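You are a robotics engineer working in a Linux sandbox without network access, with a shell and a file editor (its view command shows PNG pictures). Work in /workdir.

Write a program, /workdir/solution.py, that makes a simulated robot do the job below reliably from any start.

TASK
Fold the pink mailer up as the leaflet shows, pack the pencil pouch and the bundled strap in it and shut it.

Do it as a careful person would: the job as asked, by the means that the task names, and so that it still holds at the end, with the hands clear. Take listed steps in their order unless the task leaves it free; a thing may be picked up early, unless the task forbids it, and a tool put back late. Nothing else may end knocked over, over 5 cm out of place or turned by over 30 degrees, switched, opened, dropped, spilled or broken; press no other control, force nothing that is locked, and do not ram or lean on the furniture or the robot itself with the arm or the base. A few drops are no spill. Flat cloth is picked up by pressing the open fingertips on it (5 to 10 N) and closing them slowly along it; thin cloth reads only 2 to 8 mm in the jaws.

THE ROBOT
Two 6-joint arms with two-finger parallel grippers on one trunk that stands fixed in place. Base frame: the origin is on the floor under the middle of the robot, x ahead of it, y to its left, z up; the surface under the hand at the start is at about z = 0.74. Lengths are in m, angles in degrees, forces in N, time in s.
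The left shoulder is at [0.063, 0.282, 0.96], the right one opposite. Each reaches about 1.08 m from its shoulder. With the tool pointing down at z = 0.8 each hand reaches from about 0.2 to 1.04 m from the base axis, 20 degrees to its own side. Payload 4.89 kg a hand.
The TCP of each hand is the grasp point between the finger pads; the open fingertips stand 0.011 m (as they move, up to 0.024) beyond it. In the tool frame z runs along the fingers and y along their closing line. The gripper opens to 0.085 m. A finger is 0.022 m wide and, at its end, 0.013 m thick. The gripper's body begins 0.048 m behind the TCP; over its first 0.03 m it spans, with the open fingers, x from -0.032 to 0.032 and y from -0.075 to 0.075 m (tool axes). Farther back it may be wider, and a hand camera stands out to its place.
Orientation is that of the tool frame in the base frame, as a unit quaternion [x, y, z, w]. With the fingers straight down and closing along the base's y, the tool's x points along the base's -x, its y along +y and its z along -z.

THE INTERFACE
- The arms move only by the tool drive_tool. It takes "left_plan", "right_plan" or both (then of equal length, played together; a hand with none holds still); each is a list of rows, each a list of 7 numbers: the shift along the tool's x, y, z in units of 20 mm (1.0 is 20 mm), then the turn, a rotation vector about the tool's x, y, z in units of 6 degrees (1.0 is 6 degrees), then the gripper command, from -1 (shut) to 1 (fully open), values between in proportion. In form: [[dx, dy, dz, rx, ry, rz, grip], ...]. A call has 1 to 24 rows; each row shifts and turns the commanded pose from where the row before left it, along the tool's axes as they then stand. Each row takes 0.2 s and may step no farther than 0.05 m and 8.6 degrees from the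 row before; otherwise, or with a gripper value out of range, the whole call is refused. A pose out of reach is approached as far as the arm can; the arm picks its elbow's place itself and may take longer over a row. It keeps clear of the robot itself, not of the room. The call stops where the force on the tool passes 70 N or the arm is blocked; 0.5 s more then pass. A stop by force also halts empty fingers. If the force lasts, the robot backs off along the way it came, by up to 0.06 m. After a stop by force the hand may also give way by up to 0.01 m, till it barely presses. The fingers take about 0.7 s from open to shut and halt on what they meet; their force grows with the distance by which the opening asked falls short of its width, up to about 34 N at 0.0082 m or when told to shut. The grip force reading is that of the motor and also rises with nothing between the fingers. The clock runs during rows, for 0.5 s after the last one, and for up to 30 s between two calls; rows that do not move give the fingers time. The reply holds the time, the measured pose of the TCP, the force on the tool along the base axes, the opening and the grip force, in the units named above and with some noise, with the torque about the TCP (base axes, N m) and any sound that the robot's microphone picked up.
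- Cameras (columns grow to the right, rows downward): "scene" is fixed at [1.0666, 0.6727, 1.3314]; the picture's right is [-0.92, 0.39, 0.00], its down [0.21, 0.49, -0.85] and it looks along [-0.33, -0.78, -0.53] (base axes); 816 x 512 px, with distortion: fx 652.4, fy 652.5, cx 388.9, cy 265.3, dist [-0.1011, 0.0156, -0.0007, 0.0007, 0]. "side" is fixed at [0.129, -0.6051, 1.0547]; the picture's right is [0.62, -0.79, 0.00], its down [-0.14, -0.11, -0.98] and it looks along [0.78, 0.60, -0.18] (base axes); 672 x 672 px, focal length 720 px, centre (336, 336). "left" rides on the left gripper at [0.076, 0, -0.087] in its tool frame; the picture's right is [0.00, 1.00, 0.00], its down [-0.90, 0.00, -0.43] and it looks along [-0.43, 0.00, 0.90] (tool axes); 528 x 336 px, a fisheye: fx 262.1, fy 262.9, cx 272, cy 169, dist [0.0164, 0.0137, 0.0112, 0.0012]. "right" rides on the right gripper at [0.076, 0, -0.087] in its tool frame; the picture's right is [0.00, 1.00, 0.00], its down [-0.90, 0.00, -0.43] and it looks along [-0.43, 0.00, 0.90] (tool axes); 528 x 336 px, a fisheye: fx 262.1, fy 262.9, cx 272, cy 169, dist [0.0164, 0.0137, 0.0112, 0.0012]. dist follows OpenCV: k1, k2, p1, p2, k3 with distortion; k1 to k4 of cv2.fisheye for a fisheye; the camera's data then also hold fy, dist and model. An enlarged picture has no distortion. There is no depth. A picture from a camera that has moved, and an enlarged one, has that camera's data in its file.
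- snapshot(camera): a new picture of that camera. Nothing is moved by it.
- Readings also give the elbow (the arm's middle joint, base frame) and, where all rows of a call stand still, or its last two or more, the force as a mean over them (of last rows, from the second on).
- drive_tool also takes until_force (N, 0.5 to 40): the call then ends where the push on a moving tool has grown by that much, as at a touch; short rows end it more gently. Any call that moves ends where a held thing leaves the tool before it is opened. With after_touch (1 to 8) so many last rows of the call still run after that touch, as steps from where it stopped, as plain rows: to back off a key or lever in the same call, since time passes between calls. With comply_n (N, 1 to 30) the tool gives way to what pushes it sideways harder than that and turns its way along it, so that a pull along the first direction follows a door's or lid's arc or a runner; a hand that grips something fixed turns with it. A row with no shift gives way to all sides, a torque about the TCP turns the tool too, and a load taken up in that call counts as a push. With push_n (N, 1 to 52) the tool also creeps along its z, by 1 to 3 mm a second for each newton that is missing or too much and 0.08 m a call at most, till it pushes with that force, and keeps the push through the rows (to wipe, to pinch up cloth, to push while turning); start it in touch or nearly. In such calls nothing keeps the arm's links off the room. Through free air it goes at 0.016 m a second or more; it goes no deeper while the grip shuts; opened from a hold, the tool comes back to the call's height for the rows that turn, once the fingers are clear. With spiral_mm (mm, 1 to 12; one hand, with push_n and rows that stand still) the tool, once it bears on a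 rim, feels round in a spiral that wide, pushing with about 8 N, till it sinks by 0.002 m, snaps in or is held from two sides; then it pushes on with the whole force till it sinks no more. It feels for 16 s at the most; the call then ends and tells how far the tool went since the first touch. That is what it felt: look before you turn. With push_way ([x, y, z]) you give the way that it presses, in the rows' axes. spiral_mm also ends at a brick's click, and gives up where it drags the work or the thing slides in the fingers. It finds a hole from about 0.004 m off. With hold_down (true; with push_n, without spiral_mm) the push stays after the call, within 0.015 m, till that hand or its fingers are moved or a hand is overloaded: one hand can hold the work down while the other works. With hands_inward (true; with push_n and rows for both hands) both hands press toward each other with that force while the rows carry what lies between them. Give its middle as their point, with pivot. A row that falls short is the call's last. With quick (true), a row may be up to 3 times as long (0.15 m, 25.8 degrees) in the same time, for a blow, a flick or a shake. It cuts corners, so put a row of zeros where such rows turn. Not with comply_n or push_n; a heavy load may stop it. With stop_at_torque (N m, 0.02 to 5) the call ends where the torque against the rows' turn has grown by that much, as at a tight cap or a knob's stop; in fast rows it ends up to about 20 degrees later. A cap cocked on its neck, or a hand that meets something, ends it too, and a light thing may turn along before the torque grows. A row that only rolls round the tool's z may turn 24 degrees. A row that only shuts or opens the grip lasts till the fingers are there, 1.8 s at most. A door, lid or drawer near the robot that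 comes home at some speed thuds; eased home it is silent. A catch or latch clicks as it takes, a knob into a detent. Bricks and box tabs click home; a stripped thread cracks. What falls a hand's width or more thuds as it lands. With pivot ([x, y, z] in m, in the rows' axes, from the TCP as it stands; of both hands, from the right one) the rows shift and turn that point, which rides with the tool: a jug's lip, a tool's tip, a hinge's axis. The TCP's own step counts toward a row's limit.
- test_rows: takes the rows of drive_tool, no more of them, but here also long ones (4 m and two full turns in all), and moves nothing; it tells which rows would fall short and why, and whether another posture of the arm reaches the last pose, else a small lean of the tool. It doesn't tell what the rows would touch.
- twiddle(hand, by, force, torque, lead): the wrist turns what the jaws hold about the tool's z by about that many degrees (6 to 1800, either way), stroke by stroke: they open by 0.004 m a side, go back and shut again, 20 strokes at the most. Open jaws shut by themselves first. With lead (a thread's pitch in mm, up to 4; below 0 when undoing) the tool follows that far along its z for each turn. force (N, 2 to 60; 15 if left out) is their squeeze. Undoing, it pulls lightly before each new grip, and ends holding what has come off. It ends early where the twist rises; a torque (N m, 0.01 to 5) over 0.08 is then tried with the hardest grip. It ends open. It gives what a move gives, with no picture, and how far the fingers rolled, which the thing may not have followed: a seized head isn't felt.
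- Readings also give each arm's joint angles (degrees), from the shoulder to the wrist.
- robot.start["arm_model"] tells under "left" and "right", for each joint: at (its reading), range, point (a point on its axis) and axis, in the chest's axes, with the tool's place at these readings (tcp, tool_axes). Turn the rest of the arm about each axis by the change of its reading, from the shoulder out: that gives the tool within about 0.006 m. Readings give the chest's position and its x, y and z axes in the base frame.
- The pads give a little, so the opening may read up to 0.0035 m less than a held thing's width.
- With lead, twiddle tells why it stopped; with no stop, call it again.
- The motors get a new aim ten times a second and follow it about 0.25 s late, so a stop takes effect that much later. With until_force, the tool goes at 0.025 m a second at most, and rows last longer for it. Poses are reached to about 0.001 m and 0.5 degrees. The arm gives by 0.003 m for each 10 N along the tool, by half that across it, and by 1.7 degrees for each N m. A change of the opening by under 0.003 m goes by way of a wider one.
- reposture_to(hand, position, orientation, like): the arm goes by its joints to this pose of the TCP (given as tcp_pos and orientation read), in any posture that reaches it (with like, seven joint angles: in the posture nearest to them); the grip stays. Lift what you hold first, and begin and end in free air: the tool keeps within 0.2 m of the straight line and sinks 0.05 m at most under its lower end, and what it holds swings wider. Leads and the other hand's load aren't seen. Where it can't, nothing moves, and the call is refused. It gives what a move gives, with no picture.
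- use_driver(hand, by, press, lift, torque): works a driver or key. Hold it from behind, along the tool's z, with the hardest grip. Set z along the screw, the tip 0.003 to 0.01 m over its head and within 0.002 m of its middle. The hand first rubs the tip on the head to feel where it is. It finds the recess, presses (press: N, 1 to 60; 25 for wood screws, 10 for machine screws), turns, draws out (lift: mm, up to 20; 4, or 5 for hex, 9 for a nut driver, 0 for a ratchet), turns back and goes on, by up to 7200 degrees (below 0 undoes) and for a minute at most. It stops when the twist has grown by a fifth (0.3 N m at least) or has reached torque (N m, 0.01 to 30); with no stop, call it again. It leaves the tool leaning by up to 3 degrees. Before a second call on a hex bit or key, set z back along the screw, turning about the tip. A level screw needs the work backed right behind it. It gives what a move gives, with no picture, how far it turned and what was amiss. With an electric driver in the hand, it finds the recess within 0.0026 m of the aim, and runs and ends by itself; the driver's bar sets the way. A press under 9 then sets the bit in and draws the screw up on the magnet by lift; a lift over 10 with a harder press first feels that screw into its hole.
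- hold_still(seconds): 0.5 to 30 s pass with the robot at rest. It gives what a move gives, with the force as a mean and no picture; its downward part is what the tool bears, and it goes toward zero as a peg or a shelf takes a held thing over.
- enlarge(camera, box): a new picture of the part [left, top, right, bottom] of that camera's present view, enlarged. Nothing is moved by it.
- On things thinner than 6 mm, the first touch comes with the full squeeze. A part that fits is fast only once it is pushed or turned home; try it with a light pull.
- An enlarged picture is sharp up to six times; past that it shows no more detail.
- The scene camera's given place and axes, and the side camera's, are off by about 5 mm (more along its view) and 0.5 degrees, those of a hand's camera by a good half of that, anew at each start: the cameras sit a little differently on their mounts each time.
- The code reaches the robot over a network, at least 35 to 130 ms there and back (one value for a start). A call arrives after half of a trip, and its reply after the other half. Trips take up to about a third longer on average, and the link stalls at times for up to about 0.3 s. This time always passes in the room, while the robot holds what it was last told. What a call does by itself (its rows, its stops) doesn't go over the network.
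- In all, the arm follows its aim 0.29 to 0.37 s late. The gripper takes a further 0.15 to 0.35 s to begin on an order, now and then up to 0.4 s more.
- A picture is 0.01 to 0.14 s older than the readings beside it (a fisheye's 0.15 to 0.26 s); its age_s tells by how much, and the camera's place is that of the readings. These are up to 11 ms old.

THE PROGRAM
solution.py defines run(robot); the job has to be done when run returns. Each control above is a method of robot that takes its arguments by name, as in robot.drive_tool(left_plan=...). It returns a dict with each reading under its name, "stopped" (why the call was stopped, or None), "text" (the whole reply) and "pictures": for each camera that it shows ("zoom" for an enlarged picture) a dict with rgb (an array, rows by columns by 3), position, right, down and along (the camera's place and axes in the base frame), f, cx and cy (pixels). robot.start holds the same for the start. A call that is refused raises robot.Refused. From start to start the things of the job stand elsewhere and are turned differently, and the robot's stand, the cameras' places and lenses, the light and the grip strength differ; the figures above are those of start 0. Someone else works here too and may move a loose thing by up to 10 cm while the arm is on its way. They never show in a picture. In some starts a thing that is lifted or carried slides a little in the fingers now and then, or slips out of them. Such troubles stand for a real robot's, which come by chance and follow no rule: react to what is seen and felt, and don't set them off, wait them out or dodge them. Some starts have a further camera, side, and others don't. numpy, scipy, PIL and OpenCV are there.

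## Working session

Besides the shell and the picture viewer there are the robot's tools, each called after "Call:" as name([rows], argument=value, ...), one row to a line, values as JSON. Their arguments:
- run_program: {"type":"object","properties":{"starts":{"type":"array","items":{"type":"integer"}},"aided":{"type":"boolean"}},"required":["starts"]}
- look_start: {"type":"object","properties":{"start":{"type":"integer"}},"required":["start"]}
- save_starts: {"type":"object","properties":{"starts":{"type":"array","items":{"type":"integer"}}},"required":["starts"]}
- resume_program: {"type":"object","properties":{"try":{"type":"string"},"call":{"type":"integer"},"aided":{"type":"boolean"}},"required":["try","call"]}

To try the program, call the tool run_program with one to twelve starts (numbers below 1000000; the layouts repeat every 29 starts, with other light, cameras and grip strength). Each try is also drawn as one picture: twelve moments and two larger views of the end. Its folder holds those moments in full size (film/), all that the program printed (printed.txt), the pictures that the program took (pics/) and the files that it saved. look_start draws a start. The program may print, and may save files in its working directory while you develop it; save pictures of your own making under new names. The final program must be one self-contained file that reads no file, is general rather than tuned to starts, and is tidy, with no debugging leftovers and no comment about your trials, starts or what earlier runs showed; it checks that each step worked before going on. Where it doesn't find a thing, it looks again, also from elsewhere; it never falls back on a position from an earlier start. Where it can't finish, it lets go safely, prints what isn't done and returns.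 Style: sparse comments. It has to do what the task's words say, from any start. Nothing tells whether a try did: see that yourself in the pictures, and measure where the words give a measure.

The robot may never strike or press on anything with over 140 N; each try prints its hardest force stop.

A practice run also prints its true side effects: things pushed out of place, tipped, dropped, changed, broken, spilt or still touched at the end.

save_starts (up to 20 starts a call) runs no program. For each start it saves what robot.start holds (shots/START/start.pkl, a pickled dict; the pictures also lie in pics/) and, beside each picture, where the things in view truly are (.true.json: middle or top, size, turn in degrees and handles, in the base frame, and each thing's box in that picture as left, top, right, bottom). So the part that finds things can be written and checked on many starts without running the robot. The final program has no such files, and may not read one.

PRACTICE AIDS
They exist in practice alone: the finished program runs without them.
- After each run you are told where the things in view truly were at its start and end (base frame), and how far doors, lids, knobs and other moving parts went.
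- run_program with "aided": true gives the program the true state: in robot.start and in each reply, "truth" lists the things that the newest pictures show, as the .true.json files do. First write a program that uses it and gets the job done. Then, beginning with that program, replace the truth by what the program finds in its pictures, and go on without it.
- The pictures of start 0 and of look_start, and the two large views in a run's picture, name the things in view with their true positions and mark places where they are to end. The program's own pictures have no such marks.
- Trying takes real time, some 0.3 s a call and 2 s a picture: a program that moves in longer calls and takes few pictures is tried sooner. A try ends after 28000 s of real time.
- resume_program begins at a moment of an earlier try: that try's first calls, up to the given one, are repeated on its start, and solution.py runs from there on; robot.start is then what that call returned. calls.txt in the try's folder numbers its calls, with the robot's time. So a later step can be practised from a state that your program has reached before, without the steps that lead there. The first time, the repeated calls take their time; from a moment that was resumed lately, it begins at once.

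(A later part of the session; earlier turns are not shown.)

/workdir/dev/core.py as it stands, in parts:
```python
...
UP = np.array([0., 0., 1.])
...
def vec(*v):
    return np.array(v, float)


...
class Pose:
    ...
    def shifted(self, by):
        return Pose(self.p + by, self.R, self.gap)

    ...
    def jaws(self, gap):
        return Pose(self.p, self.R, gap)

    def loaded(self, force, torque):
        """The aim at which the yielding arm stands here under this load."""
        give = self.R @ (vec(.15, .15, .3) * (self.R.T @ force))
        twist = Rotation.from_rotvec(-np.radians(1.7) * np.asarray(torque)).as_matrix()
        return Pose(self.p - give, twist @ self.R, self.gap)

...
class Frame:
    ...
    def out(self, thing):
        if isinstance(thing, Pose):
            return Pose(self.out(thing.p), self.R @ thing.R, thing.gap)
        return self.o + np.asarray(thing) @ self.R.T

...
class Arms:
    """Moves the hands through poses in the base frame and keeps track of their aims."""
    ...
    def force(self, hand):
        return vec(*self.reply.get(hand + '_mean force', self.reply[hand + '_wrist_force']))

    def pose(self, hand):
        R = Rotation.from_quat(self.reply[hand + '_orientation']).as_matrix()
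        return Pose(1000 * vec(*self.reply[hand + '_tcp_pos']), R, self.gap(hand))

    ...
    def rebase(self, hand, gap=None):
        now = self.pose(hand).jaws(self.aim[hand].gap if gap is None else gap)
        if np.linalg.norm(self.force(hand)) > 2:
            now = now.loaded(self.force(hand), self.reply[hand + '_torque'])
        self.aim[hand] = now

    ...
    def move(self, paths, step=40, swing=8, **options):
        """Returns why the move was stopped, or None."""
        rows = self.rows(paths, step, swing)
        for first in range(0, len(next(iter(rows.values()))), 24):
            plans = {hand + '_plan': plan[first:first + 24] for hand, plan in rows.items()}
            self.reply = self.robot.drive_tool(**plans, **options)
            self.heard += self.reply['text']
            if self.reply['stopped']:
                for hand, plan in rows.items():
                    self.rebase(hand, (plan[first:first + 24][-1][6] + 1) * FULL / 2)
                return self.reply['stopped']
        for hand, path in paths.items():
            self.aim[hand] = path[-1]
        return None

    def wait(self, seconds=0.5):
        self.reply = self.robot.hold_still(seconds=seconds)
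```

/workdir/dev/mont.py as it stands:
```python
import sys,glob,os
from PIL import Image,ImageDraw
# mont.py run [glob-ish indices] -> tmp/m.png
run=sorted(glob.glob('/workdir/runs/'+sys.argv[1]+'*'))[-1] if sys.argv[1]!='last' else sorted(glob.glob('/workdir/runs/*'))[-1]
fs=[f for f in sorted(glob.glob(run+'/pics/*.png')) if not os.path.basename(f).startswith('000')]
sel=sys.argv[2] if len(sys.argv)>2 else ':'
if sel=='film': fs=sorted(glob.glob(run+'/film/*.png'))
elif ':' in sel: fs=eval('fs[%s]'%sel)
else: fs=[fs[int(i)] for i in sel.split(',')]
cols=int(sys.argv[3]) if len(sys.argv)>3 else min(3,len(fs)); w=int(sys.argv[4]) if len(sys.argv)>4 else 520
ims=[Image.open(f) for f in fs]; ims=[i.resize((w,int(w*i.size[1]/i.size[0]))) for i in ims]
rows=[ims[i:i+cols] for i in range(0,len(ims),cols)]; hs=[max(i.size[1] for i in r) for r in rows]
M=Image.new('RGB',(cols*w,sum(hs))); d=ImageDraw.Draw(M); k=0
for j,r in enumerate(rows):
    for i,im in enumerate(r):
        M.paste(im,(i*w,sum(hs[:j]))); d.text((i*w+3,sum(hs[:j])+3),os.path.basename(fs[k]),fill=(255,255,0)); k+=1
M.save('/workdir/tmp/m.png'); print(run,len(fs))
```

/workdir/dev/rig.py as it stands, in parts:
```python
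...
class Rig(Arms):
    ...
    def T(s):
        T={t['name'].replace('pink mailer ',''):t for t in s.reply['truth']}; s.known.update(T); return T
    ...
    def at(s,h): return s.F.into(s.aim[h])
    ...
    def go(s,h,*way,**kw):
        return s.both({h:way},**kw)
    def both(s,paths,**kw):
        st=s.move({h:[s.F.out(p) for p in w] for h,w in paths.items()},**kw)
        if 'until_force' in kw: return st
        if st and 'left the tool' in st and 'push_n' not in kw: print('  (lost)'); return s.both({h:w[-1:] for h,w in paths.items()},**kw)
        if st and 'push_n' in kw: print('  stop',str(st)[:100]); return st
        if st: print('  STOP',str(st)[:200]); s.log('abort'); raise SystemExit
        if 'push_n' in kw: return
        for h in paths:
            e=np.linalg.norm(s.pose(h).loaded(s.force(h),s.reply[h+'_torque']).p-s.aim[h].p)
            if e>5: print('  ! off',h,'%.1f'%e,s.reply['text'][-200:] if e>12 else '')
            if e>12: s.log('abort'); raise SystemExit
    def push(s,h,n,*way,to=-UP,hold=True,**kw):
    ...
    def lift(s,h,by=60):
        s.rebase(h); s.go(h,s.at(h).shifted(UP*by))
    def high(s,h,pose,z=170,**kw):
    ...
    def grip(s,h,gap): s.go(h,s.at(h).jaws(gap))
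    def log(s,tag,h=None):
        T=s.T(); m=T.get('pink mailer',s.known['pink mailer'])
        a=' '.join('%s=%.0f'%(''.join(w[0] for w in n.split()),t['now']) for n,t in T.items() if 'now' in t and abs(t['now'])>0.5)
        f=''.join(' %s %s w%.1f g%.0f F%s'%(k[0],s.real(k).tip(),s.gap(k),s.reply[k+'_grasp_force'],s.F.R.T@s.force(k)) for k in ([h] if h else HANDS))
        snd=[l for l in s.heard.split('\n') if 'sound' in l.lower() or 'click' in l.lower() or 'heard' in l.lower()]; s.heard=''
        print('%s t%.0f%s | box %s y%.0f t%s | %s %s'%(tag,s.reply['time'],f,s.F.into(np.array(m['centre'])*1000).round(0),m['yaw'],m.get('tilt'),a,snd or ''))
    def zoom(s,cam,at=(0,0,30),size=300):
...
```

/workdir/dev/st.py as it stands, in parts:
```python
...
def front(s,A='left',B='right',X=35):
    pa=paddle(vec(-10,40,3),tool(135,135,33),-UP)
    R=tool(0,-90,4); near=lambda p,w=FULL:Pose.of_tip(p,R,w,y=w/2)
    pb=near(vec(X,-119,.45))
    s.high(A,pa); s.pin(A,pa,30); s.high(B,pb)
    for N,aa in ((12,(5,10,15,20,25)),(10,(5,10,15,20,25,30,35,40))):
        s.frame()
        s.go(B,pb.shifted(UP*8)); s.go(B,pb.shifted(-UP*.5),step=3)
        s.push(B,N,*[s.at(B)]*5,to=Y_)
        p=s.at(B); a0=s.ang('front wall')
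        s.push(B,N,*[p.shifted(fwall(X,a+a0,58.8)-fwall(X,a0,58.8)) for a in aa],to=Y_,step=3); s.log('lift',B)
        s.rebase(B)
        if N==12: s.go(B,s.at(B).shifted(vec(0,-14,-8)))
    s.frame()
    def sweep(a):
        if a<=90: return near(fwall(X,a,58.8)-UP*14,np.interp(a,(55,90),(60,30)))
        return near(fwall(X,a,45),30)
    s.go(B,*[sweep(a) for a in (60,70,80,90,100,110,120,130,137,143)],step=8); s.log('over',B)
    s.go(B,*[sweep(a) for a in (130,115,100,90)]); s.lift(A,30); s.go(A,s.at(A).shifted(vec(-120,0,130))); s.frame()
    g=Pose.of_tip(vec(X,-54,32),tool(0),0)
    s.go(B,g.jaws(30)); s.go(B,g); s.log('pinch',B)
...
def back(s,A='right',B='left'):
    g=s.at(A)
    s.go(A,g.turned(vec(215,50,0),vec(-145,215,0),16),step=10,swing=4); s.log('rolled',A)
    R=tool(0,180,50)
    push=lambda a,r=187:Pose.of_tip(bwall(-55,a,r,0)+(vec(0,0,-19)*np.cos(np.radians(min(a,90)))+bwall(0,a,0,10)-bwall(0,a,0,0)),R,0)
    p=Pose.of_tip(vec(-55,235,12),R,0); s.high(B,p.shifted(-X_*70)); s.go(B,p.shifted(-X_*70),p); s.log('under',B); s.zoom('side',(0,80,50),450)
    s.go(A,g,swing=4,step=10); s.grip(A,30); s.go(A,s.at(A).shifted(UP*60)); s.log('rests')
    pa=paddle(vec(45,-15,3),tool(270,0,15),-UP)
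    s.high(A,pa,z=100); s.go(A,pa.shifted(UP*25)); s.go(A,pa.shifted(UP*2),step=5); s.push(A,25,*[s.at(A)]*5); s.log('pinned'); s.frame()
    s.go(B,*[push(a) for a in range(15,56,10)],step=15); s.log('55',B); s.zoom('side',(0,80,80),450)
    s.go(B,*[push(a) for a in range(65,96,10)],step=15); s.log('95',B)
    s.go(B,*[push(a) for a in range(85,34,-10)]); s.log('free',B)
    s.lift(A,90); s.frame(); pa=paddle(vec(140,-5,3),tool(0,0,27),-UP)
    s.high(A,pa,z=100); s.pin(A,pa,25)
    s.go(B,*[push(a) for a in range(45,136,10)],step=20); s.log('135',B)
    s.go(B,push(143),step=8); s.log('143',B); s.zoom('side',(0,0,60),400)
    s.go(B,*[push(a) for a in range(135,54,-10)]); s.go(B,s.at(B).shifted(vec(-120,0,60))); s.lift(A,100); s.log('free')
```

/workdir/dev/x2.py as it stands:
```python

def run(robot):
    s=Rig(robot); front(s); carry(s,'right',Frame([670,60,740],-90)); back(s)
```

Call:
resume_program(try="023_start3", call=31, aided=true)

```text
start 3: the program ran to its end; ended at 70 s after 9 calls; force stops 1, the hardest at 70 N; side effects: none; picture: runs/024_start3/film.png
truly, at the start (base frame, m): pink mailer middle [0.749, 0.101, 0.741], turned -94.0 degrees; pencil pouch middle [0.968, 0.3, 0.749], turned -123.0 degrees; pink mailer inside top [0.753, 0.101, 0.743], turned -94.0 degrees; bundled strap middle [0.779, -0.179, 0.748], turned -32.0 degrees; pink mailer left front ear middle [0.674, 0.217, 0.741], turned to -0.0 degrees (shut 90.0, open 0.0); pivot pin middle [0.715, -0.27, 0.763], turned -90.0 degrees; pink mailer right inner wall middle [0.737, -0.084, 0.741], turned to 0.0 degrees (shut 90.0, open 0.0); pink mailer right front ear middle [0.66, -0.005, 0.741], turned to -0.0 degrees (shut 90.0, open 0.0);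 pink mailer right wall top middle [0.739, -0.052, 0.741], turned to 0.0 degrees (shut 90.0, open 0.0); pink mailer left inner wall middle [0.76, 0.286, 0.741], turned to 0.0 degrees (shut 90.0, open 0.0); ball grip middle [0.715, -0.355, 0.758], turned -90.0 degrees; pink mailer left wall top middle [0.758, 0.254, 0.741], turned to 0.0 degrees (shut 90.0, open 0.0); return spring middle [0.785, -0.27, 0.755], turned -90.0 degrees; pink mailer left outer wall middle [0.756, 0.221, 0.741], turned to -0.0 degrees (shut 90.0, open 0.0); pink mailer right outer wall middle [0.741, -0.019, 0.741], turned to -0.0 degrees (shut 90.0, open 0.0); pink mailer front wall middle [0.666, 0.106, 0.741], turned to 0.0 degrees (shut 90.0, open 0.0)
truly, at the end (base frame, m): pink mailer middle [0.675, 0.06, 0.742], turned -90.0 degrees; pencil pouch middle [0.968, 0.3, 0.749], turned -123.0 degrees; pink mailer inside top [0.679, 0.06, 0.743], turned -90.0 degrees; bundled strap middle [0.779, -0.179, 0.748], turned -32.0 degrees; pink mailer left lid wing middle [0.84, 0.162, 0.742], turned to 0.0 degrees (shut 90.0, open 0.0); pink mailer front wall middle [0.611, 0.059, 0.769], turned to 69.9 degrees (shut 90.0, open 0.0); pink mailer right front ear middle [0.612, -0.052, 0.768], turned to -0.8 degrees (shut 90.0, open 0.0); pink mailer tuck flap middle [0.918, 0.062, 0.742], turned to 0.9 degrees (shut 90.0, open 0.0); pink mailer left back ear middle [0.756, 0.171, 0.742], turned to 0.1 degrees (shut 90.0, open 0.0); pink mailer lid middle [0.84, 0.061, 0.742], turned to 0.1 degrees (shut 90.0, open 0.0); pink mailer right outer wall middle [0.676, -0.061, 0.742], turned to 0.3 degrees (shut 90.0, open 0.0); pink mailer left front ear middle [0.61, 0.17, 0.768], turned to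 -0.8 degrees (shut 90.0, open 0.0); pink mailer right wall top middle [0.676, -0.094, 0.742], turned to 0.4 degrees (shut 90.0, open 0.0); pink mailer back wall middle [0.759, 0.06, 0.741], turned to 0.1 degrees (shut 90.0, open 0.0); pink mailer right back ear middle [0.758, -0.051, 0.742], turned to 1.3 degrees (shut 90.0, open 0.0); pink mailer right inner wall middle [0.676, -0.126, 0.742], turned to 0.2 degrees (shut 90.0, open 0.0)
truly, parts that move: pink mailer left front ear turns from 90 (shut) to 0 (open) degrees: -0 at the start, -5.5 to -0 on the way, -0.8 at the end; pink mailer right inner wall turns from 90 (shut) to 0 (open) degrees: 0 at the start, 0 to 0.2 on the way, 0.2 at the end; pink mailer right front ear turns from 90 (shut) to 0 (open) degrees: -0 at the start, -5.5 to -0 on the way, -0.8 at the end; pink mailer right wall top turns from 90 (shut) to 0 (open) degrees: 0 at the start, 0 to 0.4 on the way, 0.4 at the end; pink mailer left inner wall turns from 90 (shut) to 0 (open) degrees: 0 at the start, 0 to 0 on the way, -0 at the end; pink mailer left wall top turns from 90 (shut) to 0 (open) degrees: 0 at the start, 0 to 0 on the way, -0 at the end; pink mailer left outer wall turns from 90 (shut) to 0 (open) degrees: -0 at the start, -0 to 0.3 on the way, 0 at the end; pink mailer right outer wall turns from 90 (shut) to 0 (open) degrees: -0 at the start, -0 to 0.9 on the way, 0.3 at the end
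start t64 l [-120.4  233.2    8.7] w0.0 g19 F[ 0.3  0.1 -0.1] r [ 34.4 -52.5  34.8] w2.8 g19 F[ 0.3 -0.7  1.6] | box [0. 2. 2.] y-90 t0 | fw=90 rfe=-1 row=1 tf=1 lfe=-1 rbe=1 
open t66 r [ 34.6 -52.7  33.9] w29.6 g0 F[ 0.5 -0.2  1.4] | box [0. 3. 2.] y-90 t0 | fw=74 rfe=-1 row=1 tf=1 lfe=-1 rbe=1 
open t68 r [ 34.6 -52.7  33.9] w29.6 g0 F[ 0.  -0.1 -0.2] | box [0. 3. 2.] y-90 t0 | fw=74 rfe=-1 row=1 tf=1 lfe=-1 rbe=1 
up t69 r [ 34.6 -52.8  54.1] w29.6 g0 F[-0.2 -0.3 -0.1] | box [0. 5. 2.] y-90 t0 | fw=73 rfe=-1 tf=1 lfe=-1 rbe=1 
up t70 r [ 33.9 -52.6  91.6] w29.6 g0 F[ 1.1 -0.8  0.1] | box [0. 5. 2.] y-90 t0 | fw=70 rfe=-1 tf=1 lfe=-1 rbe=1
```

```bash
cd /workdir; cat dev/kin.py; cat runs/023_start3/calls.txt | cut -c1-200; ls start0/pics
```

```text
import numpy as np,pickle
from scipy.spatial.transform import Rotation as Rot
from scipy.spatial import cKDTree
np.set_printoptions(precision=1,suppress=True,linewidth=160)
ST=pickle.load(open('/workdir/shots/0/start.pkl','rb'))
J=[0,1,3,4,5,6]
def unit(v): v=np.array(v,float); return v/np.linalg.norm(v)
def rot(ax,a): return Rot.from_rotvec(unit(ax)*np.radians(a)).as_matrix()
def rz(a): return rot([0,0,1],a)
def tool(cam_az,lean_az=0,lean=0):
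    return rot([-np.sin(np.radians(lean_az)),np.cos(np.radians(lean_az)),0],lean)@rz(cam_az-180)@np.diag([-1.,1,-1])
def boxpts(lo,hi,d=7):
    g=[np.linspace(a,b,max(2,int(np.ceil((b-a)/d))+1)) for a,b in zip(lo,hi)]
    P=np.stack(np.meshgrid(*g,indexing='ij'),-1).reshape(-1,3)
    return P[np.any((P<=np.array(lo)+1e-6)|(P>=np.array(hi)-1e-6),1)]
def gripper(gap=0):
    h=gap/2; up=57-np.sqrt(57**2-(h-2)**2) if gap>4 else 0
    up=min(up*0.8,13)
    B={'pad':([-11,h,-37-up],[11,h+6.5,-up]),'fol':([-7.5,h,-43-up],[7.5,h+12.5,-6.5-up]),'lump':([-13,h,-58-up],[13,h+30,-43-up]),
       'link':([-15,58,-119],[15,75,-59]),'drv':([-6,30,-119],[6,60,-100]),'in':([-19,2,-108],[19,h*0.6+18,-58]),'palm':([-15,0,-125],[15,35,-85])}
    out={}
    for k,(a,b) in B.items():
        P=boxpts(a,b); out[k]=np.vstack([P,P*[1,-1,1]])
    out['box']=boxpts([-55,-15,-144],[-32,15,-108]); out['cam']=np.vstack([boxpts([65,-15,-139],[96,15,-109]),boxpts([36,-6,-150],[66,6,-135])])
    t=np.linspace(0,2*np.pi,24,endpoint=False)
    out['cyl']=np.array([[38*np.cos(a),38*np.sin(a),z] for a in t for z in np.arange(-215,-124,10)])
    return out
class Arm:
    def __init__(s,h):
        m=ST['arm_model'][h]; s.h=h
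        s.at=np.array(m['at'])[J]; s.rng=np.array(m['range'])[J]; s.pt=np.array(m['point'])[J]*1000+[0,0,960]
        s.ax=np.array([unit(m['axis'][j]) for j in J]); s.R0=Rot.from_matrix(np.array(m['tool_axes']).T).as_matrix()
        s.p0=np.array(m['tcp'])*1000+[0,0,960]+s.R0[:,2]*24; s.q=s.at.copy()
    def fk(s,q):
        R=np.eye(3); t=np.zeros(3); P=[];A=[]
        for i in range(6):
            p=R@s.pt[i]+t; a=R@s.ax[i]; P.append(p); A.append(a)
            Q=Rot.from_rotvec(a*np.radians(q[i]-s.at[i])).as_matrix(); R=Q@R; t=Q@(t-p)+p
        return R@s.p0+t,R@s.R0,np.array(P),np.array(A)
    def step(s,q,p,R,n=12):
        for _ in range(n):
            c,C,P,A=s.fk(q); e=np.r_[p-c,200*Rot.from_matrix(R@C.T).as_rotvec()]
            if np.linalg.norm(e)<0.3: break
            Jm=np.vstack([np.cross(A,c-P).T,200*A.T])
            d=np.degrees(Jm.T@np.linalg.solve(Jm@Jm.T+25*np.eye(6),e)); d*=min(1,15/np.abs(d).max())
            q=np.clip(q+d,s.rng[:,0],s.rng[:,1])
        return q,np.linalg.norm(e)
    def go(s,p,R,q=None):
        q=s.q if q is None else q; c,C,_,_=s.fk(q); rv=Rot.from_matrix(C.T@R).as_rotvec()
        n=int(max(np.linalg.norm(p-c)/60,np.linalg.norm(rv)/0.3))+1
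        for i in range(1,n+1): q,e=s.step(q,c+(p-c)*i/n,C@Rot.from_rotvec(rv*i/n).as_matrix(),4 if i<n else 25)
        s.q=q; return e
    def caps(s):
        c,C,P,A=s.fk(s.q); w2=P[4]; w3=P[5]; z=C[:,2]; a3=unit(w2-P[3]); a4=unit(w3-w2)
        return [(c-z*215,w3-z*55,42),(w3,w2-a4*55,42),(w2,P[3]-a3*55,44),(P[3],P[2],45),(P[2],P[2]+a3*190,60),(P[2]+a3*135,P[1],56)]
    def cloud(s,gap=0):
        c,C,_,_=s.fk(s.q); return {k:v@C.T+c for k,v in gripper(gap).items()}
def seg(a,b): return np.linspace(a,b,max(2,int(np.linalg.norm(b-a)/12)))
def body(arm,gap):
    L=[(k,v,0) for k,v in arm.cloud(gap).items()]
    return L+[(n,seg(a,b),r) for n,(a,b,r) in zip(('w3','w2','w1','fore','elbow','upper'),arm.caps())]
def between(A,B,ga=0,gb=0):
    best=(1e9,); TB=[(k,cKDTree(v),r) for k,v,r in body(B,gb)]
    for k,v,r in body(A,ga):
        for k2,t,r2 in TB:
            d=t.query(v)[0].min()-r-r2
            if d<best[0]: best=(round(d),k,k2)
    return best
def panels(a):
    """a: dict of hinge angles; returns name -> points (box frame, mm)"""
    def poly(P):
        import cv2
        P=np.array(P,np.float32); lo,hi=P.min(0),P.max(0)
        G=[(x,y) for x in np.arange(lo[0],hi[0],5.) for y in np.arange(lo[1],hi[1],5.) if cv2.pointPolygonTest(P,(float(x),float(y)),False)>=0]
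        E=np.vstack([np.linspace(P[i-1],P[i],int(np.linalg.norm(P[i]-P[i-1])/3)+2) for i in range(len(P))])
        Q=np.vstack([G,E]); return np.c_[Q,np.full(len(Q),1.5)]
    global _PC
    rect=lambda x0,x1,y0,y1:[(x0,y0),(x1,y0),(x1,y1),(x0,y1)]
    if '_PC' not in globals():
        ear=[(87.5,56),(131,56),(136,60),(136,94),(112,109),(87.5,110.5)]
        D={'fw':(None,(0,-54),(-1,0),rect(-87.5,87.5,-112.8,-54)),'bw':(None,(0,54),(1,0),rect(-87.5,87.5,54,113.6)),
           'lid':('bw',(0,113.6),(1,0),rect(-79.3,79.3,113.6,217.6)),'tuck':('lid',(0,217.6),(1,0),[(-74.5,217.6),(74.5,217.6),(74.5,256),(60,270),(-60,270),(-74.5,256)])}
        for n,k in (('r',1),('l',-1)):
            m=lambda P,sy=1:[(k*x,sy*y) for x,y in P]
            D[n+'fe']=('fw',(k*87.5,0),(0,-k),m(ear,-1)); D[n+'be']=('bw',(k*87.5,0),(0,-k),m(ear))
            D[n+'w']=('lid',(k*79.3,0),(0,-k),m([(79.3,115.5),(92,119),(110,135),(128.5,160),(128.5,192.5),(79.3,210)]))
            D[n+'o']=(None,(k*90.7,0),(0,-k),m(rect(90.7,149.8,-55,55))); D[n+'t']=(n+'o',(k*149.8,0),(0,-k),m(rect(149.8,156.7,-51,51))); D[n+'i']=(n+'t',(k*156.7,0),(0,-k),m(rect(156.7,215,-50,50)))
        _PC={k:(v[0],np.array([*v[1],1.5]),np.array([*v[2],0.]),poly(v[3])) for k,v in D.items()}
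    out={}
    for k,(par,p,ax,P) in _PC.items():
        j=k
        while j:
            par,p,ax,_=_PC[j]
            if a.get(j): P=(P-p)@rot(ax,a[j]).T+p
            j=par
        out[k]=P
    return out
class Scene:
    def __init__(s,x=670,y=0,yaw=-90):
        s.o=np.array([x,y,740.]); s.B=rz(yaw); s.arm={'l':Arm('left'),'r':Arm('right')}; s.gap={'l':0,'r':0}
    def put(s,h,p,R,gap=0):
        s.gap[h]=gap; e=s.arm[h].go(s.o+s.B@np.array(p,float),s.B@R); return e
    def card(s,h,a,skip=('pad',)):
        res=[]; cl={k:(v-s.o)@s.B for k,v in s.arm[h].cloud(s.gap[h]).items() if k not in skip}
        for n,P in panels(a).items():
            if P[:,2].max()<2: continue
            t=cKDTree(P); d,k=min((t.query(v)[0].min()-1.5,k) for k,v in cl.items()); res.append((round(d),k,n))
        low=min((round(((v-s.o)[:,2]).min()-r),k) for k,v,r in body(s.arm[h],s.gap[h]) if k not in('pad','fol'))
        return sorted(res)[:2],low
    def show(s,tag,a,**hands):
        out=tag
        for h,v in hands.items():
            e=s.put(h,*v); out+=' | %s %s q%s %s'%(h,'FAIL%.0f'%e if e>1 else 'ok',np.round(s.arm[h].q).astype(int),s.card(h,a))
        print(out,'| gap',between(s.arm['l'],s.arm['r'],s.gap['l'],s.gap['r']))
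1 5.0 s drive_tool
2 6.5 s drive_tool
3 8.2 s drive_tool
4 9.7 s drive_tool
5 13.3 s drive_tool
6 15.7 s drive_tool
7 17.1 s drive_tool
8 18.8 s drive_tool
9 21.5 s drive_tool
10 22.5 s drive_tool
11 23.4 s drive_tool
12 24.7 s drive_tool
13 26.4 s drive_tool
14 30.4 s drive_tool
15 33.1 s drive_tool
16 34.6 s drive_tool
17 35.6 s drive_tool
18 37.3 s drive_tool
19 38.2 s drive_tool
20 39.8 s drive_tool
21 42.3 s drive_tool
22 43.9 s hold_still
23 46.2 s drive_tool
24 48.8 s drive_tool
25 50.4 s hold_still
26 53.2 s drive_tool
27 58.7 s drive_tool
28 61.2 s drive_tool
29 63.2 s drive_tool
30 63.3 s enlarge
31 65.2 s drive_tool
32 67.2 s drive_tool
33 68.3 s drive_tool
34 71.6 s drive_tool
35 72.8 s drive_tool
36 74.5 s drive_tool
37 76.2 s drive_tool
38 78.7 s drive_tool
39 79.7 s drive_tool
000_left.json
000_left.png
000_right.json
000_right.png
000_scene.json
000_scene.png
000_side.json
000_side.png
```

```bash
cd /workdir; python3 dev/mont.py last : 4 380; cat runs/023_start3/printed.txt | cut -c1-260
```

```text
/workdir/runs/024_start3 5
lift t22 r [ 35.  -61.   26.2] w85.0 g1 F[ 3.4 -8.5 -1.4] | box [-0.  3.  2.] y-93 t0 | fw=23 low=1 
lift t30 r [ 35.5 -54.3  40.8] w85.0 g0 F[ 1.  -4.1 -1.5] | box [-0.  1.  2.] y-93 t0 | fw=43 low=1 
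over t33 r [34.8 -3.6 34.5] w31.5 g4 F[-0.  -6.4  4.8] | box [0. 0. 1.] y-93 t0 | fw=138 rfe=-6 lfe=-6 
  ! off left 7.2 
  ! off left 5.8 
pinch t40 r [ 35.5 -51.   34.2] w3.0 g20 F[-0.1  0.   1.3] | box [1. 4. 1.] y-92 t0 | fw=90 rfe=-1 lfe=-1 
tilted t44 r [ 36.1 -33.4 110.2] w3.0 g19 F[-0.1  0.1 -0.5] | box [ 2. 11. 63.] y-92 t16 | fw=87 rfe=-1 lfe=-1 bw=2 
carried t50 r [ 35.9 -50.7  34.1] w3.0 g20 F[0.1 0.3 3.5] | box [2. 4. 2.] y-90 t0 | fw=90 rfe=-1 lfe=-1 
rolled t53 r [ 49.7 -43.4  87.4] w3.0 g19 F[ 0.1  0.2 -1.2] | box [ 8.  6. 55.] y-91 t16 | fw=89 rfe=-1 row=1 lfe=-1 bw=2 rbe=1 
  ! off left 8.6 
  ! off left 7.4 
under t63 l [-59.3 233.8   8.5] w0.0 g20 F[-9.1 -1.1 14.7] | box [ 9.  6. 56.] y-92 t16 | fw=90 llw=3 rfe=-1 tf=1 l=1 row=1 lfe=-1 bw=2 rbe=1 
rests t68 l [-58.1 234.    8.4] w0.0 g19 F[-6.7 -0.8 11.1] r [ 36.4 -53.4  92.3] w29.9 g0 F[-1.  -0.2 -0.1] | box [ 1. -8. 45.] y-91 t13 | fw=78 tf=1 llw=2 rfe=-1 l=2 row=1 lfe=-1 bw=2 rbe=1 
  ! off right 9.8 
  ! off right 8.2 
pinned t76 l [-56.5 234.2   8.4] w0.0 g20 F[-2.9  1.   9.9] r [ 37.8 -10.1  21.8] w3.3 g19 F[ 0.6  1.4 26. ] | box [85. 21.  2.] y-179 t0 | fw=106 rfe=-1 rwt=1 lfe=-1 rbe=1 liw=1 low=1 riw=1 lwt=1 lbe=1 
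  ! off left 262.0 : [0.3333, -0.3093, 1.2659]
left joints allow a turn about the tool's z of: [230.0, -110.0]
chest position: [-0.0008, -0.0, 0.96]
chest axes: [[1.0, 0.0, 0.0008], [0.0, 1.0, 0.0], [-0.0008, 0.0, 1.0]]
abort t80 l [-162.7  -22.4   11.2] w0.0 g14 F[-3.7 -4.1 10. ] r [ 30.9 -46.3  21.6] w3.3 g19 F[ 1.1  3.7 26.2] | box [2. 3. 2.] y179 t0 | fw=106 liw=1 lfe=-1 rfe=-1 rwt=1 lbe=1 rbe=1 riw=1 
```

View /workdir/tmp/m.png

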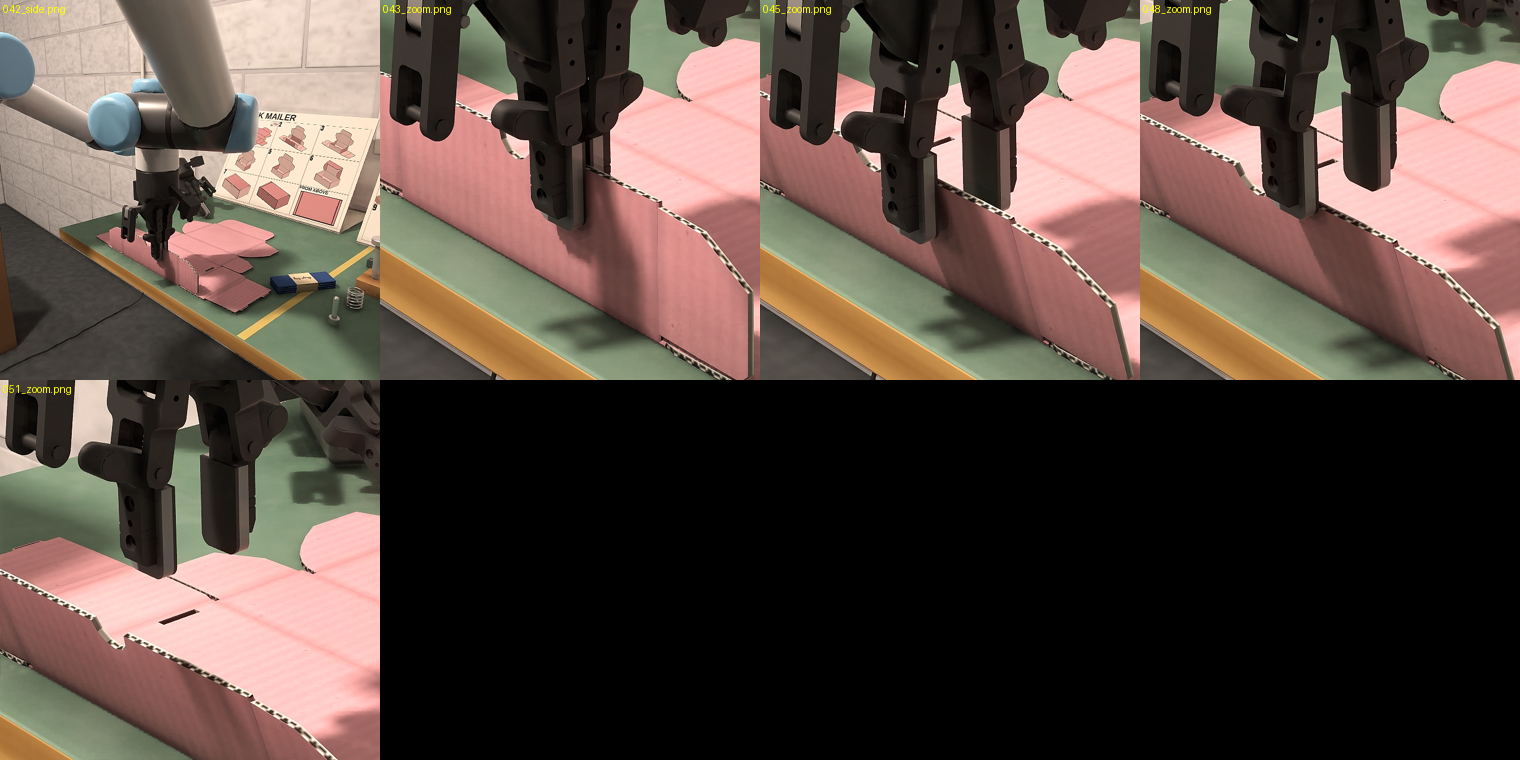

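```bash
cd /workdir
python3 - <<'E'
import re
s=open('dev/core.py').read()
s=s.replace('''        rows = self.rows(paths, step, swing)
        for first''','''        rows = self.rows(paths, step, swing)
        plain = not options
        if plain:
            rows = {hand: plan + [[0.] * 6 + plan[-1][6:]] for hand, plan in rows.items()}
        for first''')
s=s.replace('''            self.aim[hand] = path[-1]
        return None
''','''            self.aim[hand] = path[-1]
            if plain and np.linalg.norm(self.force(hand)) < 2.5:
                self.aim[hand] = self.pose(hand).jaws(path[-1].gap)
        return None
''')
open('dev/core.py','w').write(s)
s=open('dev/rig.py').read()
s=s.replace('''        for h in paths:
            e=np.linalg.norm(s.pose(h).loaded(s.force(h),s.reply[h+'_torque']).p-s.aim[h].p)
            if e>5: print('  ! off',h,'%.1f'%e,s.reply['text'][-200:] if e>12 else '')
            if e>12: s.log('abort'); raise SystemExit''','''        for h in paths:
            e=np.linalg.norm(s.pose(h).p-s.F.out(paths[h][-1]).p)
            if e>4 and not loose: print('  ! off',h,'%.1f'%e,s.force(h),s.reply['text'][-200:] if e>15 else '')
            if e>15 and not loose: s.log('abort'); raise SystemExit''')
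s=s.replace("def both(s,paths,**kw):","def both(s,paths,loose=False,**kw):")
s=s.replace("s.rebase(h); s.go(h,s.at(h).shifted(UP*by))","s.rebase(h); s.go(h,s.at(h).shifted(UP*by),loose=True)")
open('dev/rig.py','w').write(s)
s=open('dev/st.py').read()
s=s.replace("s.grip(A,30); s.go(A,s.at(A).shifted(UP*60)); s.log('rests')","s.grip(A,60); s.go(A,s.at(A).shifted(UP*60)); s.log('rests'); assert s.T()['pink mailer']['centre'][2]<.755")
s=s.replace("s.go(B,s.at(B).shifted(vec(0,-14,-8)))","s.go(B,s.at(B).shifted(vec(0,-14,-8)),loose=True)")
open('dev/st.py','w').write(s)
E
cat dev/core.py dev/rig.py dev/st.py dev/x2.py > solution.py
```

```text
(no output)
```

Call:
run_program(starts=[3], aided=true)

```text
start 3: the program ran to its end; ended at 114 s after 52 calls; force stops 0; side effects: none; picture: runs/025_start3/film.png
truly, at the start (base frame, m): pink mailer middle [0.749, 0.101, 0.741], turned -94.0 degrees; pencil pouch middle [0.968, 0.3, 0.749], turned -123.0 degrees; pink mailer inside top [0.753, 0.101, 0.743], turned -94.0 degrees; bundled strap middle [0.779, -0.179, 0.748], turned -32.0 degrees; pink mailer left front ear middle [0.674, 0.217, 0.741], turned to -0.0 degrees (shut 90.0, open 0.0); pivot pin middle [0.715, -0.27, 0.763], turned -90.0 degrees; pink mailer right inner wall middle [0.737, -0.084, 0.741], turned to 0.0 degrees (shut 90.0, open 0.0); pink mailer right front ear middle [0.66, -0.005, 0.741], turned to -0.0 degrees (shut 90.0, open 0.0); pink mailer right wall top middle [0.739, -0.052, 0.741], turned to 0.0 degrees (shut 90.0, open 0.0); pink mailer left inner wall middle [0.76, 0.286, 0.741], turned to 0.0 degrees (shut 90.0, open 0.0); ball grip middle [0.715, -0.355, 0.758], turned -90.0 degrees; pink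 mailer left wall top middle [0.758, 0.254, 0.741], turned to 0.0 degrees (shut 90.0, open 0.0); return spring middle [0.785, -0.27, 0.755], turned -90.0 degrees; pink mailer left outer wall middle [0.756, 0.221, 0.741], turned to -0.0 degrees (shut 90.0, open 0.0); pink mailer right outer wall middle [0.741, -0.019, 0.741], turned to -0.0 degrees (shut 90.0, open 0.0); pink mailer front wall middle [0.666, 0.106, 0.741], turned to 0.0 degrees (shut 90.0, open 0.0)
truly, at the end (base frame, m): pink mailer middle [0.651, 0.057, 0.741], turned -92.0 degrees; pencil pouch middle [0.968, 0.3, 0.749], turned -123.0 degrees; pink mailer inside top [0.655, 0.057, 0.743], turned -92.0 degrees; bundled strap middle [0.779, -0.179, 0.748], turned -32.0 degrees; pink mailer right front ear middle [0.584, -0.052, 0.768], turned to -0.7 degrees (shut 90.0, open 0.0); pink mailer right wall top middle [0.646, -0.096, 0.742], turned to 1.1 degrees (shut 90.0, open 0.0); pink mailer right outer wall middle [0.647, -0.063, 0.741], turned to 0.0 degrees (shut 90.0, open 0.0); pink mailer right back ear middle [0.717, -0.056, 0.765], turned to -1.3 degrees (shut 90.0, open 0.0); pink mailer right lid wing middle [0.761, -0.047, 0.837], turned to 1.2 degrees (shut 90.0, open 0.0); pink mailer right inner wall middle [0.645, -0.128, 0.742], turned to 0.1 degrees (shut 90.0, open 0.0); pink mailer left lid wing middle [0.768, 0.155, 0.837], turned to 0.2 degrees (shut 90.0, open 0.0); pink mailer front wall middle [0.587, 0.06, 0.769], turned to 70.2 degrees (shut 90.0, open 0.0); pink mailer back wall middle [0.721, 0.055, 0.767], turned to 58.0 degrees (shut 90.0, open 0.0); pink mailer lid middle [0.764, 0.054, 0.836], turned to 0.2 degrees (shut 90.0, open 0.0); pink mailer tuck flap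 middle [0.802, 0.053, 0.904], turned to 9.1 degrees (shut 90.0, open 0.0); pivot pin middle [0.715, -0.27, 0.763], turned -90.0 degrees
truly, parts that move: pink mailer left front ear turns from 90 (shut) to 0 (open) degrees: -0 at the start, -7.7 to -0 on the way, -0.7 at the end; pink mailer right inner wall turns from 90 (shut) to 0 (open) degrees: 0 at the start, 0 to 0.1 on the way, 0.1 at the end; pink mailer right front ear turns from 90 (shut) to 0 (open) degrees: -0 at the start, -7.7 to -0 on the way, -0.7 at the end; pink mailer right wall top turns from 90 (shut) to 0 (open) degrees: 0 at the start, 0 to 1.1 on the way, 1.1 at the end; pink mailer left inner wall turns from 90 (shut) to 0 (open) degrees: 0 at the start, 0 to 0 on the way, -0 at the end; pink mailer left wall top turns from 90 (shut) to 0 (open) degrees: 0 at the start, 0 to 0 on the way, -0 at the end; pink mailer left outer wall turns from 90 (shut) to 0 (open) degrees: -0 at the start, -0 to 0.5 on the way, 0.1 at the end; pink mailer right outer wall turns from 90 (shut) to 0 (open) degrees: -0 at the start, -0.1 to 1.3 on the way, 0 at the end
lift t22 r [ 35.  -62.1  25.4] w85.0 g0 F[ 2.3 -8.6 -0.7] | box [-0.  3.  2.] y-93 t0 | fw=22 
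lift t32 r [ 34.8 -56.3  37.6] w85.0 g0 F[ 0.5 -6.1 -0.4] | box [0. 0. 2.] y-93 t0 | fw=41 
over t35 r [35.6 -3.1 32.9] w32.0 g4 F[ 0.9 -7.6  3.2] | box [0. 0. 1.] y-93 t0 | fw=139 rfe=-8 lfe=-8 
pinch t44 r [ 34.6 -53.5  33.3] w3.2 g19 F[-0.5 -0.6  3.5] | box [1. 1. 1.] y-92 t0 | fw=90 rfe=-1 lfe=-1 
tilted t48 r [ 35.2 -36.3 109. ] w2.6 g20 F[ 0.1 -0.2  0.1] | box [ 2.  8. 63.] y-92 t16 | fw=88 rfe=-1 lfe=-1 bw=2 
carried t55 r [ 34.2 -54.5  33.3] w2.6 g19 F[0.9 0.2 4.2] | box [-0. -1.  2.] y-90 t0 | fw=90 rfe=-1 lfe=-1 
rolled t57 r [ 48.  -45.1  87. ] w2.6 g20 F[ 0.2 -0.2  0.4] | box [ 6.  4. 55.] y-91 t16 | fw=89 rfe=-1 row=1 lfe=-1 bw=2 rbe=1 
under t67 l [-57.9 237.1  12.5] w0.0 g20 F[-4.5  5.1 -0.2] | box [10.  1. 53.] y-93 t16 | fw=90 llw=1 rfe=-1 tf=1 l=2 row=1 lfe=-1 bw=3 rbe=1 
rests t73 l [-56.5 235.9  11.9] w0.0 g20 F[-1.   0.5 -0.2] r [ 34.5 -55.7  95.4] w60.5 g0 F[ 0.1 -0.3  0.1] | box [ 6. -7.  6.] y-91 t5 | llw=1 tf=1 fw=71 l=2 rfe=-1 lfe=-1 bw=2 rbe=1 
pinned t82 l [-56.6 235.6  12.5] w0.0 g20 F[-0.3  0.7 -0.8] r [ 40.1 -14.7   3. ] w0.1 g18 F[ 2.6 -4.7 17.7] | box [ 7. -7.  1.] y-92 t0 | fw=70 llw=1 tf=1 rfe=-1 bw=6 rbe=1 l=5 lfe=-1 
55 t85 l [-54.5 169.2 138.3] w0.0 g20 F[-1.1  0.2  0. ] | box [1. 3. 1.] y-94 t0 | fw=70 tf=1 bw=52 rfe=-1 rbe=1 l=11 rlw=1 lfe=-1 
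95 t89 l [-56.8  48.5 189.2] w0.0 g20 F[-1.9  4.3  0.4] | box [-1. -1.  1.] y-90 t0 | fw=70 bw=89 tf=1 row=1 rfe=-1 rbe=1 l=8 rlw=1 lfe=-1 
  ! off left 7.9 [9.9 5.6 7.9] 
free t91 l [-58.9 218.2  89.1] w0.0 g19 F[-5.9  9.7  7.9] | box [-1. -1.  1.] y-89 t0 | tf=25 fw=70 row=1 rfe=-1 bw=28 l=8 rbe=1 lfe=-1 
135 t106 l [-55.8 -68.3 141.9] w0.0 g20 F[ 0.2  0.5 -0.1] | box [ 0. -1.  1.] y-92 t0 | rwt=1 rbe=1 rfe=-1 rlw=1 tf=10 l=7 lfe=-1 bw=129 fw=70 
143 t107 l [-55.6 -88.9 121.8] w0.0 g20 F[0.6 0.2 0.7] | box [ 0. -1.  1.] y-92 t0 | rwt=1 rbe=-1 rlw=1 rfe=-1 tf=10 l=10 lfe=-1 fw=70 bw=135 
free t114 l [-172.7  169.5  197.2] w0.0 g20 F[-0.2  0.1  0. ] r [128.6  -4.2  97.4] w0.1 g18 F[0.4 0.3 0.1] | box [ 1. -1.  1.] y-92 t0 | rfe=-1 rwt=1 rbe=-1 rlw=1 fw=70 bw=58 tf=9
```

```bash
cd /workdir; python3 dev/mont.py last : 3 500; cat runs/025_start3/calls.txt | tr '\n' ';' | sed 's/ s drive_tool//g'
```

```text
/workdir/runs/025_start3 3
1 5.2;2 7.0;3 8.6;4 10.2;5 14.6;6 16.3;7 18.0;8 19.7;9 22.4;10 23.6;11 24.7;12 26.2;13 27.9;14 31.9;15 35.0;16 36.7;17 37.9;18 39.8;19 41.8;20 43.5;21 46.3;22 47.9 s hold_still;23 50.4;24 53.1;25 54.7 s hold_still;26 56.9;27 62.4;28 65.2;29 67.3;30 67.4 s enlarge;31 69.5;32 71.7;33 73.0;34 76.6;35 77.9;36 79.8;37 81.5;38 85.3;39 85.4 s enlarge;40 88.7;41 90.9;42 92.4;43 96.0;44 97.5;45 99.0;46 100.6;47 105.7;48 107.4;49 107.5 s enlarge;50 110.3;51 112.9;52 114.4;
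```

View /workdir/tmp/m.png

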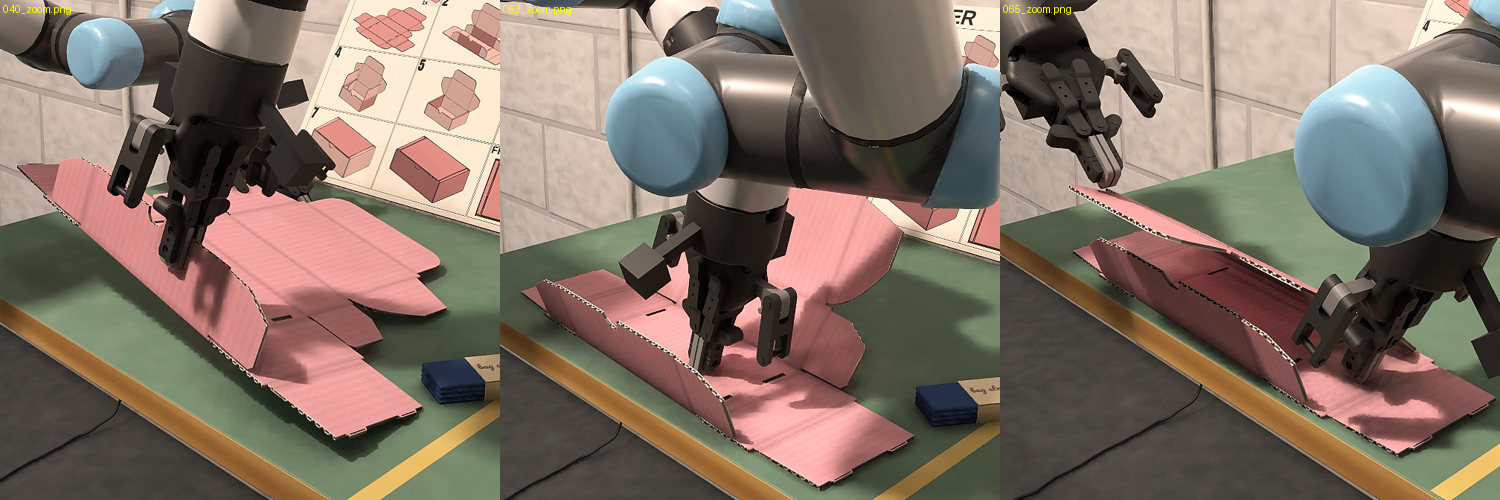

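```bash
cd /workdir; cat > dev/x3.py <<'E'

def run(robot):
    s=Rig(robot); s.log('start'); s.zoom('side',(-55,200,100),250); s.zoom('scene',(-55,200,100),250); robot.snapshot(camera='left')
E
cat dev/core.py dev/rig.py dev/st.py dev/x3.py > solution.py
```

```text
(no output)
```

Call:
resume_program(try="025_start3", call=41, aided=true)

```text
start 3: the program ran to its end; ended at 91 s after 5 calls; force stops 0; side effects: order box is still touched; order box flap is still touched; picture: runs/026_start3/film.png
truly, at the start (base frame, m): pink mailer middle [0.749, 0.101, 0.741], turned -94.0 degrees; pencil pouch middle [0.968, 0.3, 0.749], turned -123.0 degrees; pink mailer inside top [0.753, 0.101, 0.743], turned -94.0 degrees; bundled strap middle [0.779, -0.179, 0.748], turned -32.0 degrees; pink mailer left front ear middle [0.674, 0.217, 0.741], turned to -0.0 degrees (shut 90.0, open 0.0); pivot pin middle [0.715, -0.27, 0.763], turned -90.0 degrees; pink mailer right inner wall middle [0.737, -0.084, 0.741], turned to 0.0 degrees (shut 90.0, open 0.0); pink mailer right front ear middle [0.66, -0.005, 0.741], turned to -0.0 degrees (shut 90.0, open 0.0); pink mailer right wall top middle [0.739, -0.052, 0.741], turned to 0.0 degrees (shut 90.0, open 0.0); pink mailer left inner wall middle [0.76, 0.286, 0.741], turned to 0.0 degrees (shut 90.0, open 0.0); ball grip middle [0.715, -0.355, 0.758], turned -90.0 degrees; pink mailer left wall top middle [0.758, 0.254, 0.741], turned to 0.0 degrees (shut 90.0, open 0.0); return spring middle [0.785, -0.27, 0.755], turned -90.0 degrees; pink mailer left outer wall middle [0.756, 0.221, 0.741], turned to -0.0 degrees (shut 90.0, open 0.0); pink mailer right outer wall middle [0.741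, -0.019, 0.741], turned to -0.0 degrees (shut 90.0, open 0.0); pink mailer front wall middle [0.666, 0.106, 0.741], turned to 0.0 degrees (shut 90.0, open 0.0)
truly, at the end (base frame, m): pink mailer middle [0.663, 0.055, 0.741], turned -90.0 degrees; pencil pouch middle [0.968, 0.3, 0.749], turned -123.0 degrees; pink mailer inside top [0.667, 0.055, 0.743], turned -90.0 degrees; bundled strap middle [0.779, -0.179, 0.748], turned -32.0 degrees; pink mailer tuck flap middle [0.866, 0.056, 0.853], turned to 25.1 degrees (shut 90.0, open 0.0); pink mailer front wall middle [0.599, 0.055, 0.769], turned to 70.1 degrees (shut 90.0, open 0.0); pink mailer right outer wall middle [0.663, -0.065, 0.742], turned to 0.9 degrees (shut 90.0, open 0.0); pink mailer right front ear middle [0.599, -0.056, 0.768], turned to -0.8 degrees (shut 90.0, open 0.0); pink mailer left lid wing middle [0.811, 0.157, 0.8], turned to 1.4 degrees (shut 90.0, open 0.0); pink mailer back wall middle [0.743, 0.056, 0.755], turned to 27.1 degrees (shut 90.0, open 0.0); pink mailer lid middle [0.811, 0.056, 0.799], turned to 9.2 degrees (shut 90.0, open 0.0); pink mailer right back ear middle [0.742, -0.056, 0.754], turned to 0.3 degrees (shut 90.0, open 0.0); pink mailer right wall top middle [0.664, -0.098, 0.742], turned to 0.1 degrees (shut 90.0, open 0.0); pink mailer right inner wall middle [0.664, -0.13, 0.743], turned to 0.0 degrees (shut 90.0, open 0.0); pink mailer left front ear middle [0.598, 0.166, 0.768], turned to -0.8 degrees (shut 90.0, open 0.0); pink mailer left outer wall middle [0.662, 0.176, 0.742], turned to 0.3 degrees (shut 90.0, open 0.0)
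truly, parts that move: pink mailer left front ear turns from 90 (shut) to 0 (open) degrees: -0 at the start, -6.4 to -0 on the way, -0.8 at the end; pink mailer right inner wall turns from 90 (shut) to 0 (open) degrees: 0 at the start, 0 to 0 on the way, 0 at the end; pink mailer right front ear turns from 90 (shut) to 0 (open) degrees: -0 at the start, -6.4 to -0 on the way, -0.8 at the end; pink mailer right wall top turns from 90 (shut) to 0 (open) degrees: 0 at the start, 0 to 0.1 on the way, 0.1 at the end; pink mailer left inner wall turns from 90 (shut) to 0 (open) degrees: 0 at the start, 0 to 0 on the way, 0 at the end; pink mailer left wall top turns from 90 (shut) to 0 (open) degrees: 0 at the start, 0 to 0 on the way, 0 at the end; pink mailer left outer wall turns from 90 (shut) to 0 (open) degrees: -0 at the start, -0 to 0.4 on the way, 0.3 at the end; pink mailer right outer wall turns from 90 (shut) to 0 (open) degrees: -0 at the start, -0 to 0.9 on the way, 0.9 at the end
start t90 l [-48.2 220.5  88.8] w0.0 g19 F[-6.6  8.9  7.2] r [34.3 -7.5  3.1] w0.0 g18 F[ 0.6 -4.2 23.6] | box [0. 0. 1.] y-90 t0 | tf=25 fw=70 row=1 rfe=-1 llw=1 bw=27 l=9 lfe=-1
```

```bash
cd /workdir; python3 dev/mont.py last 1,3,4 3 520
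```

```text
/workdir/runs/026_start3 3
```

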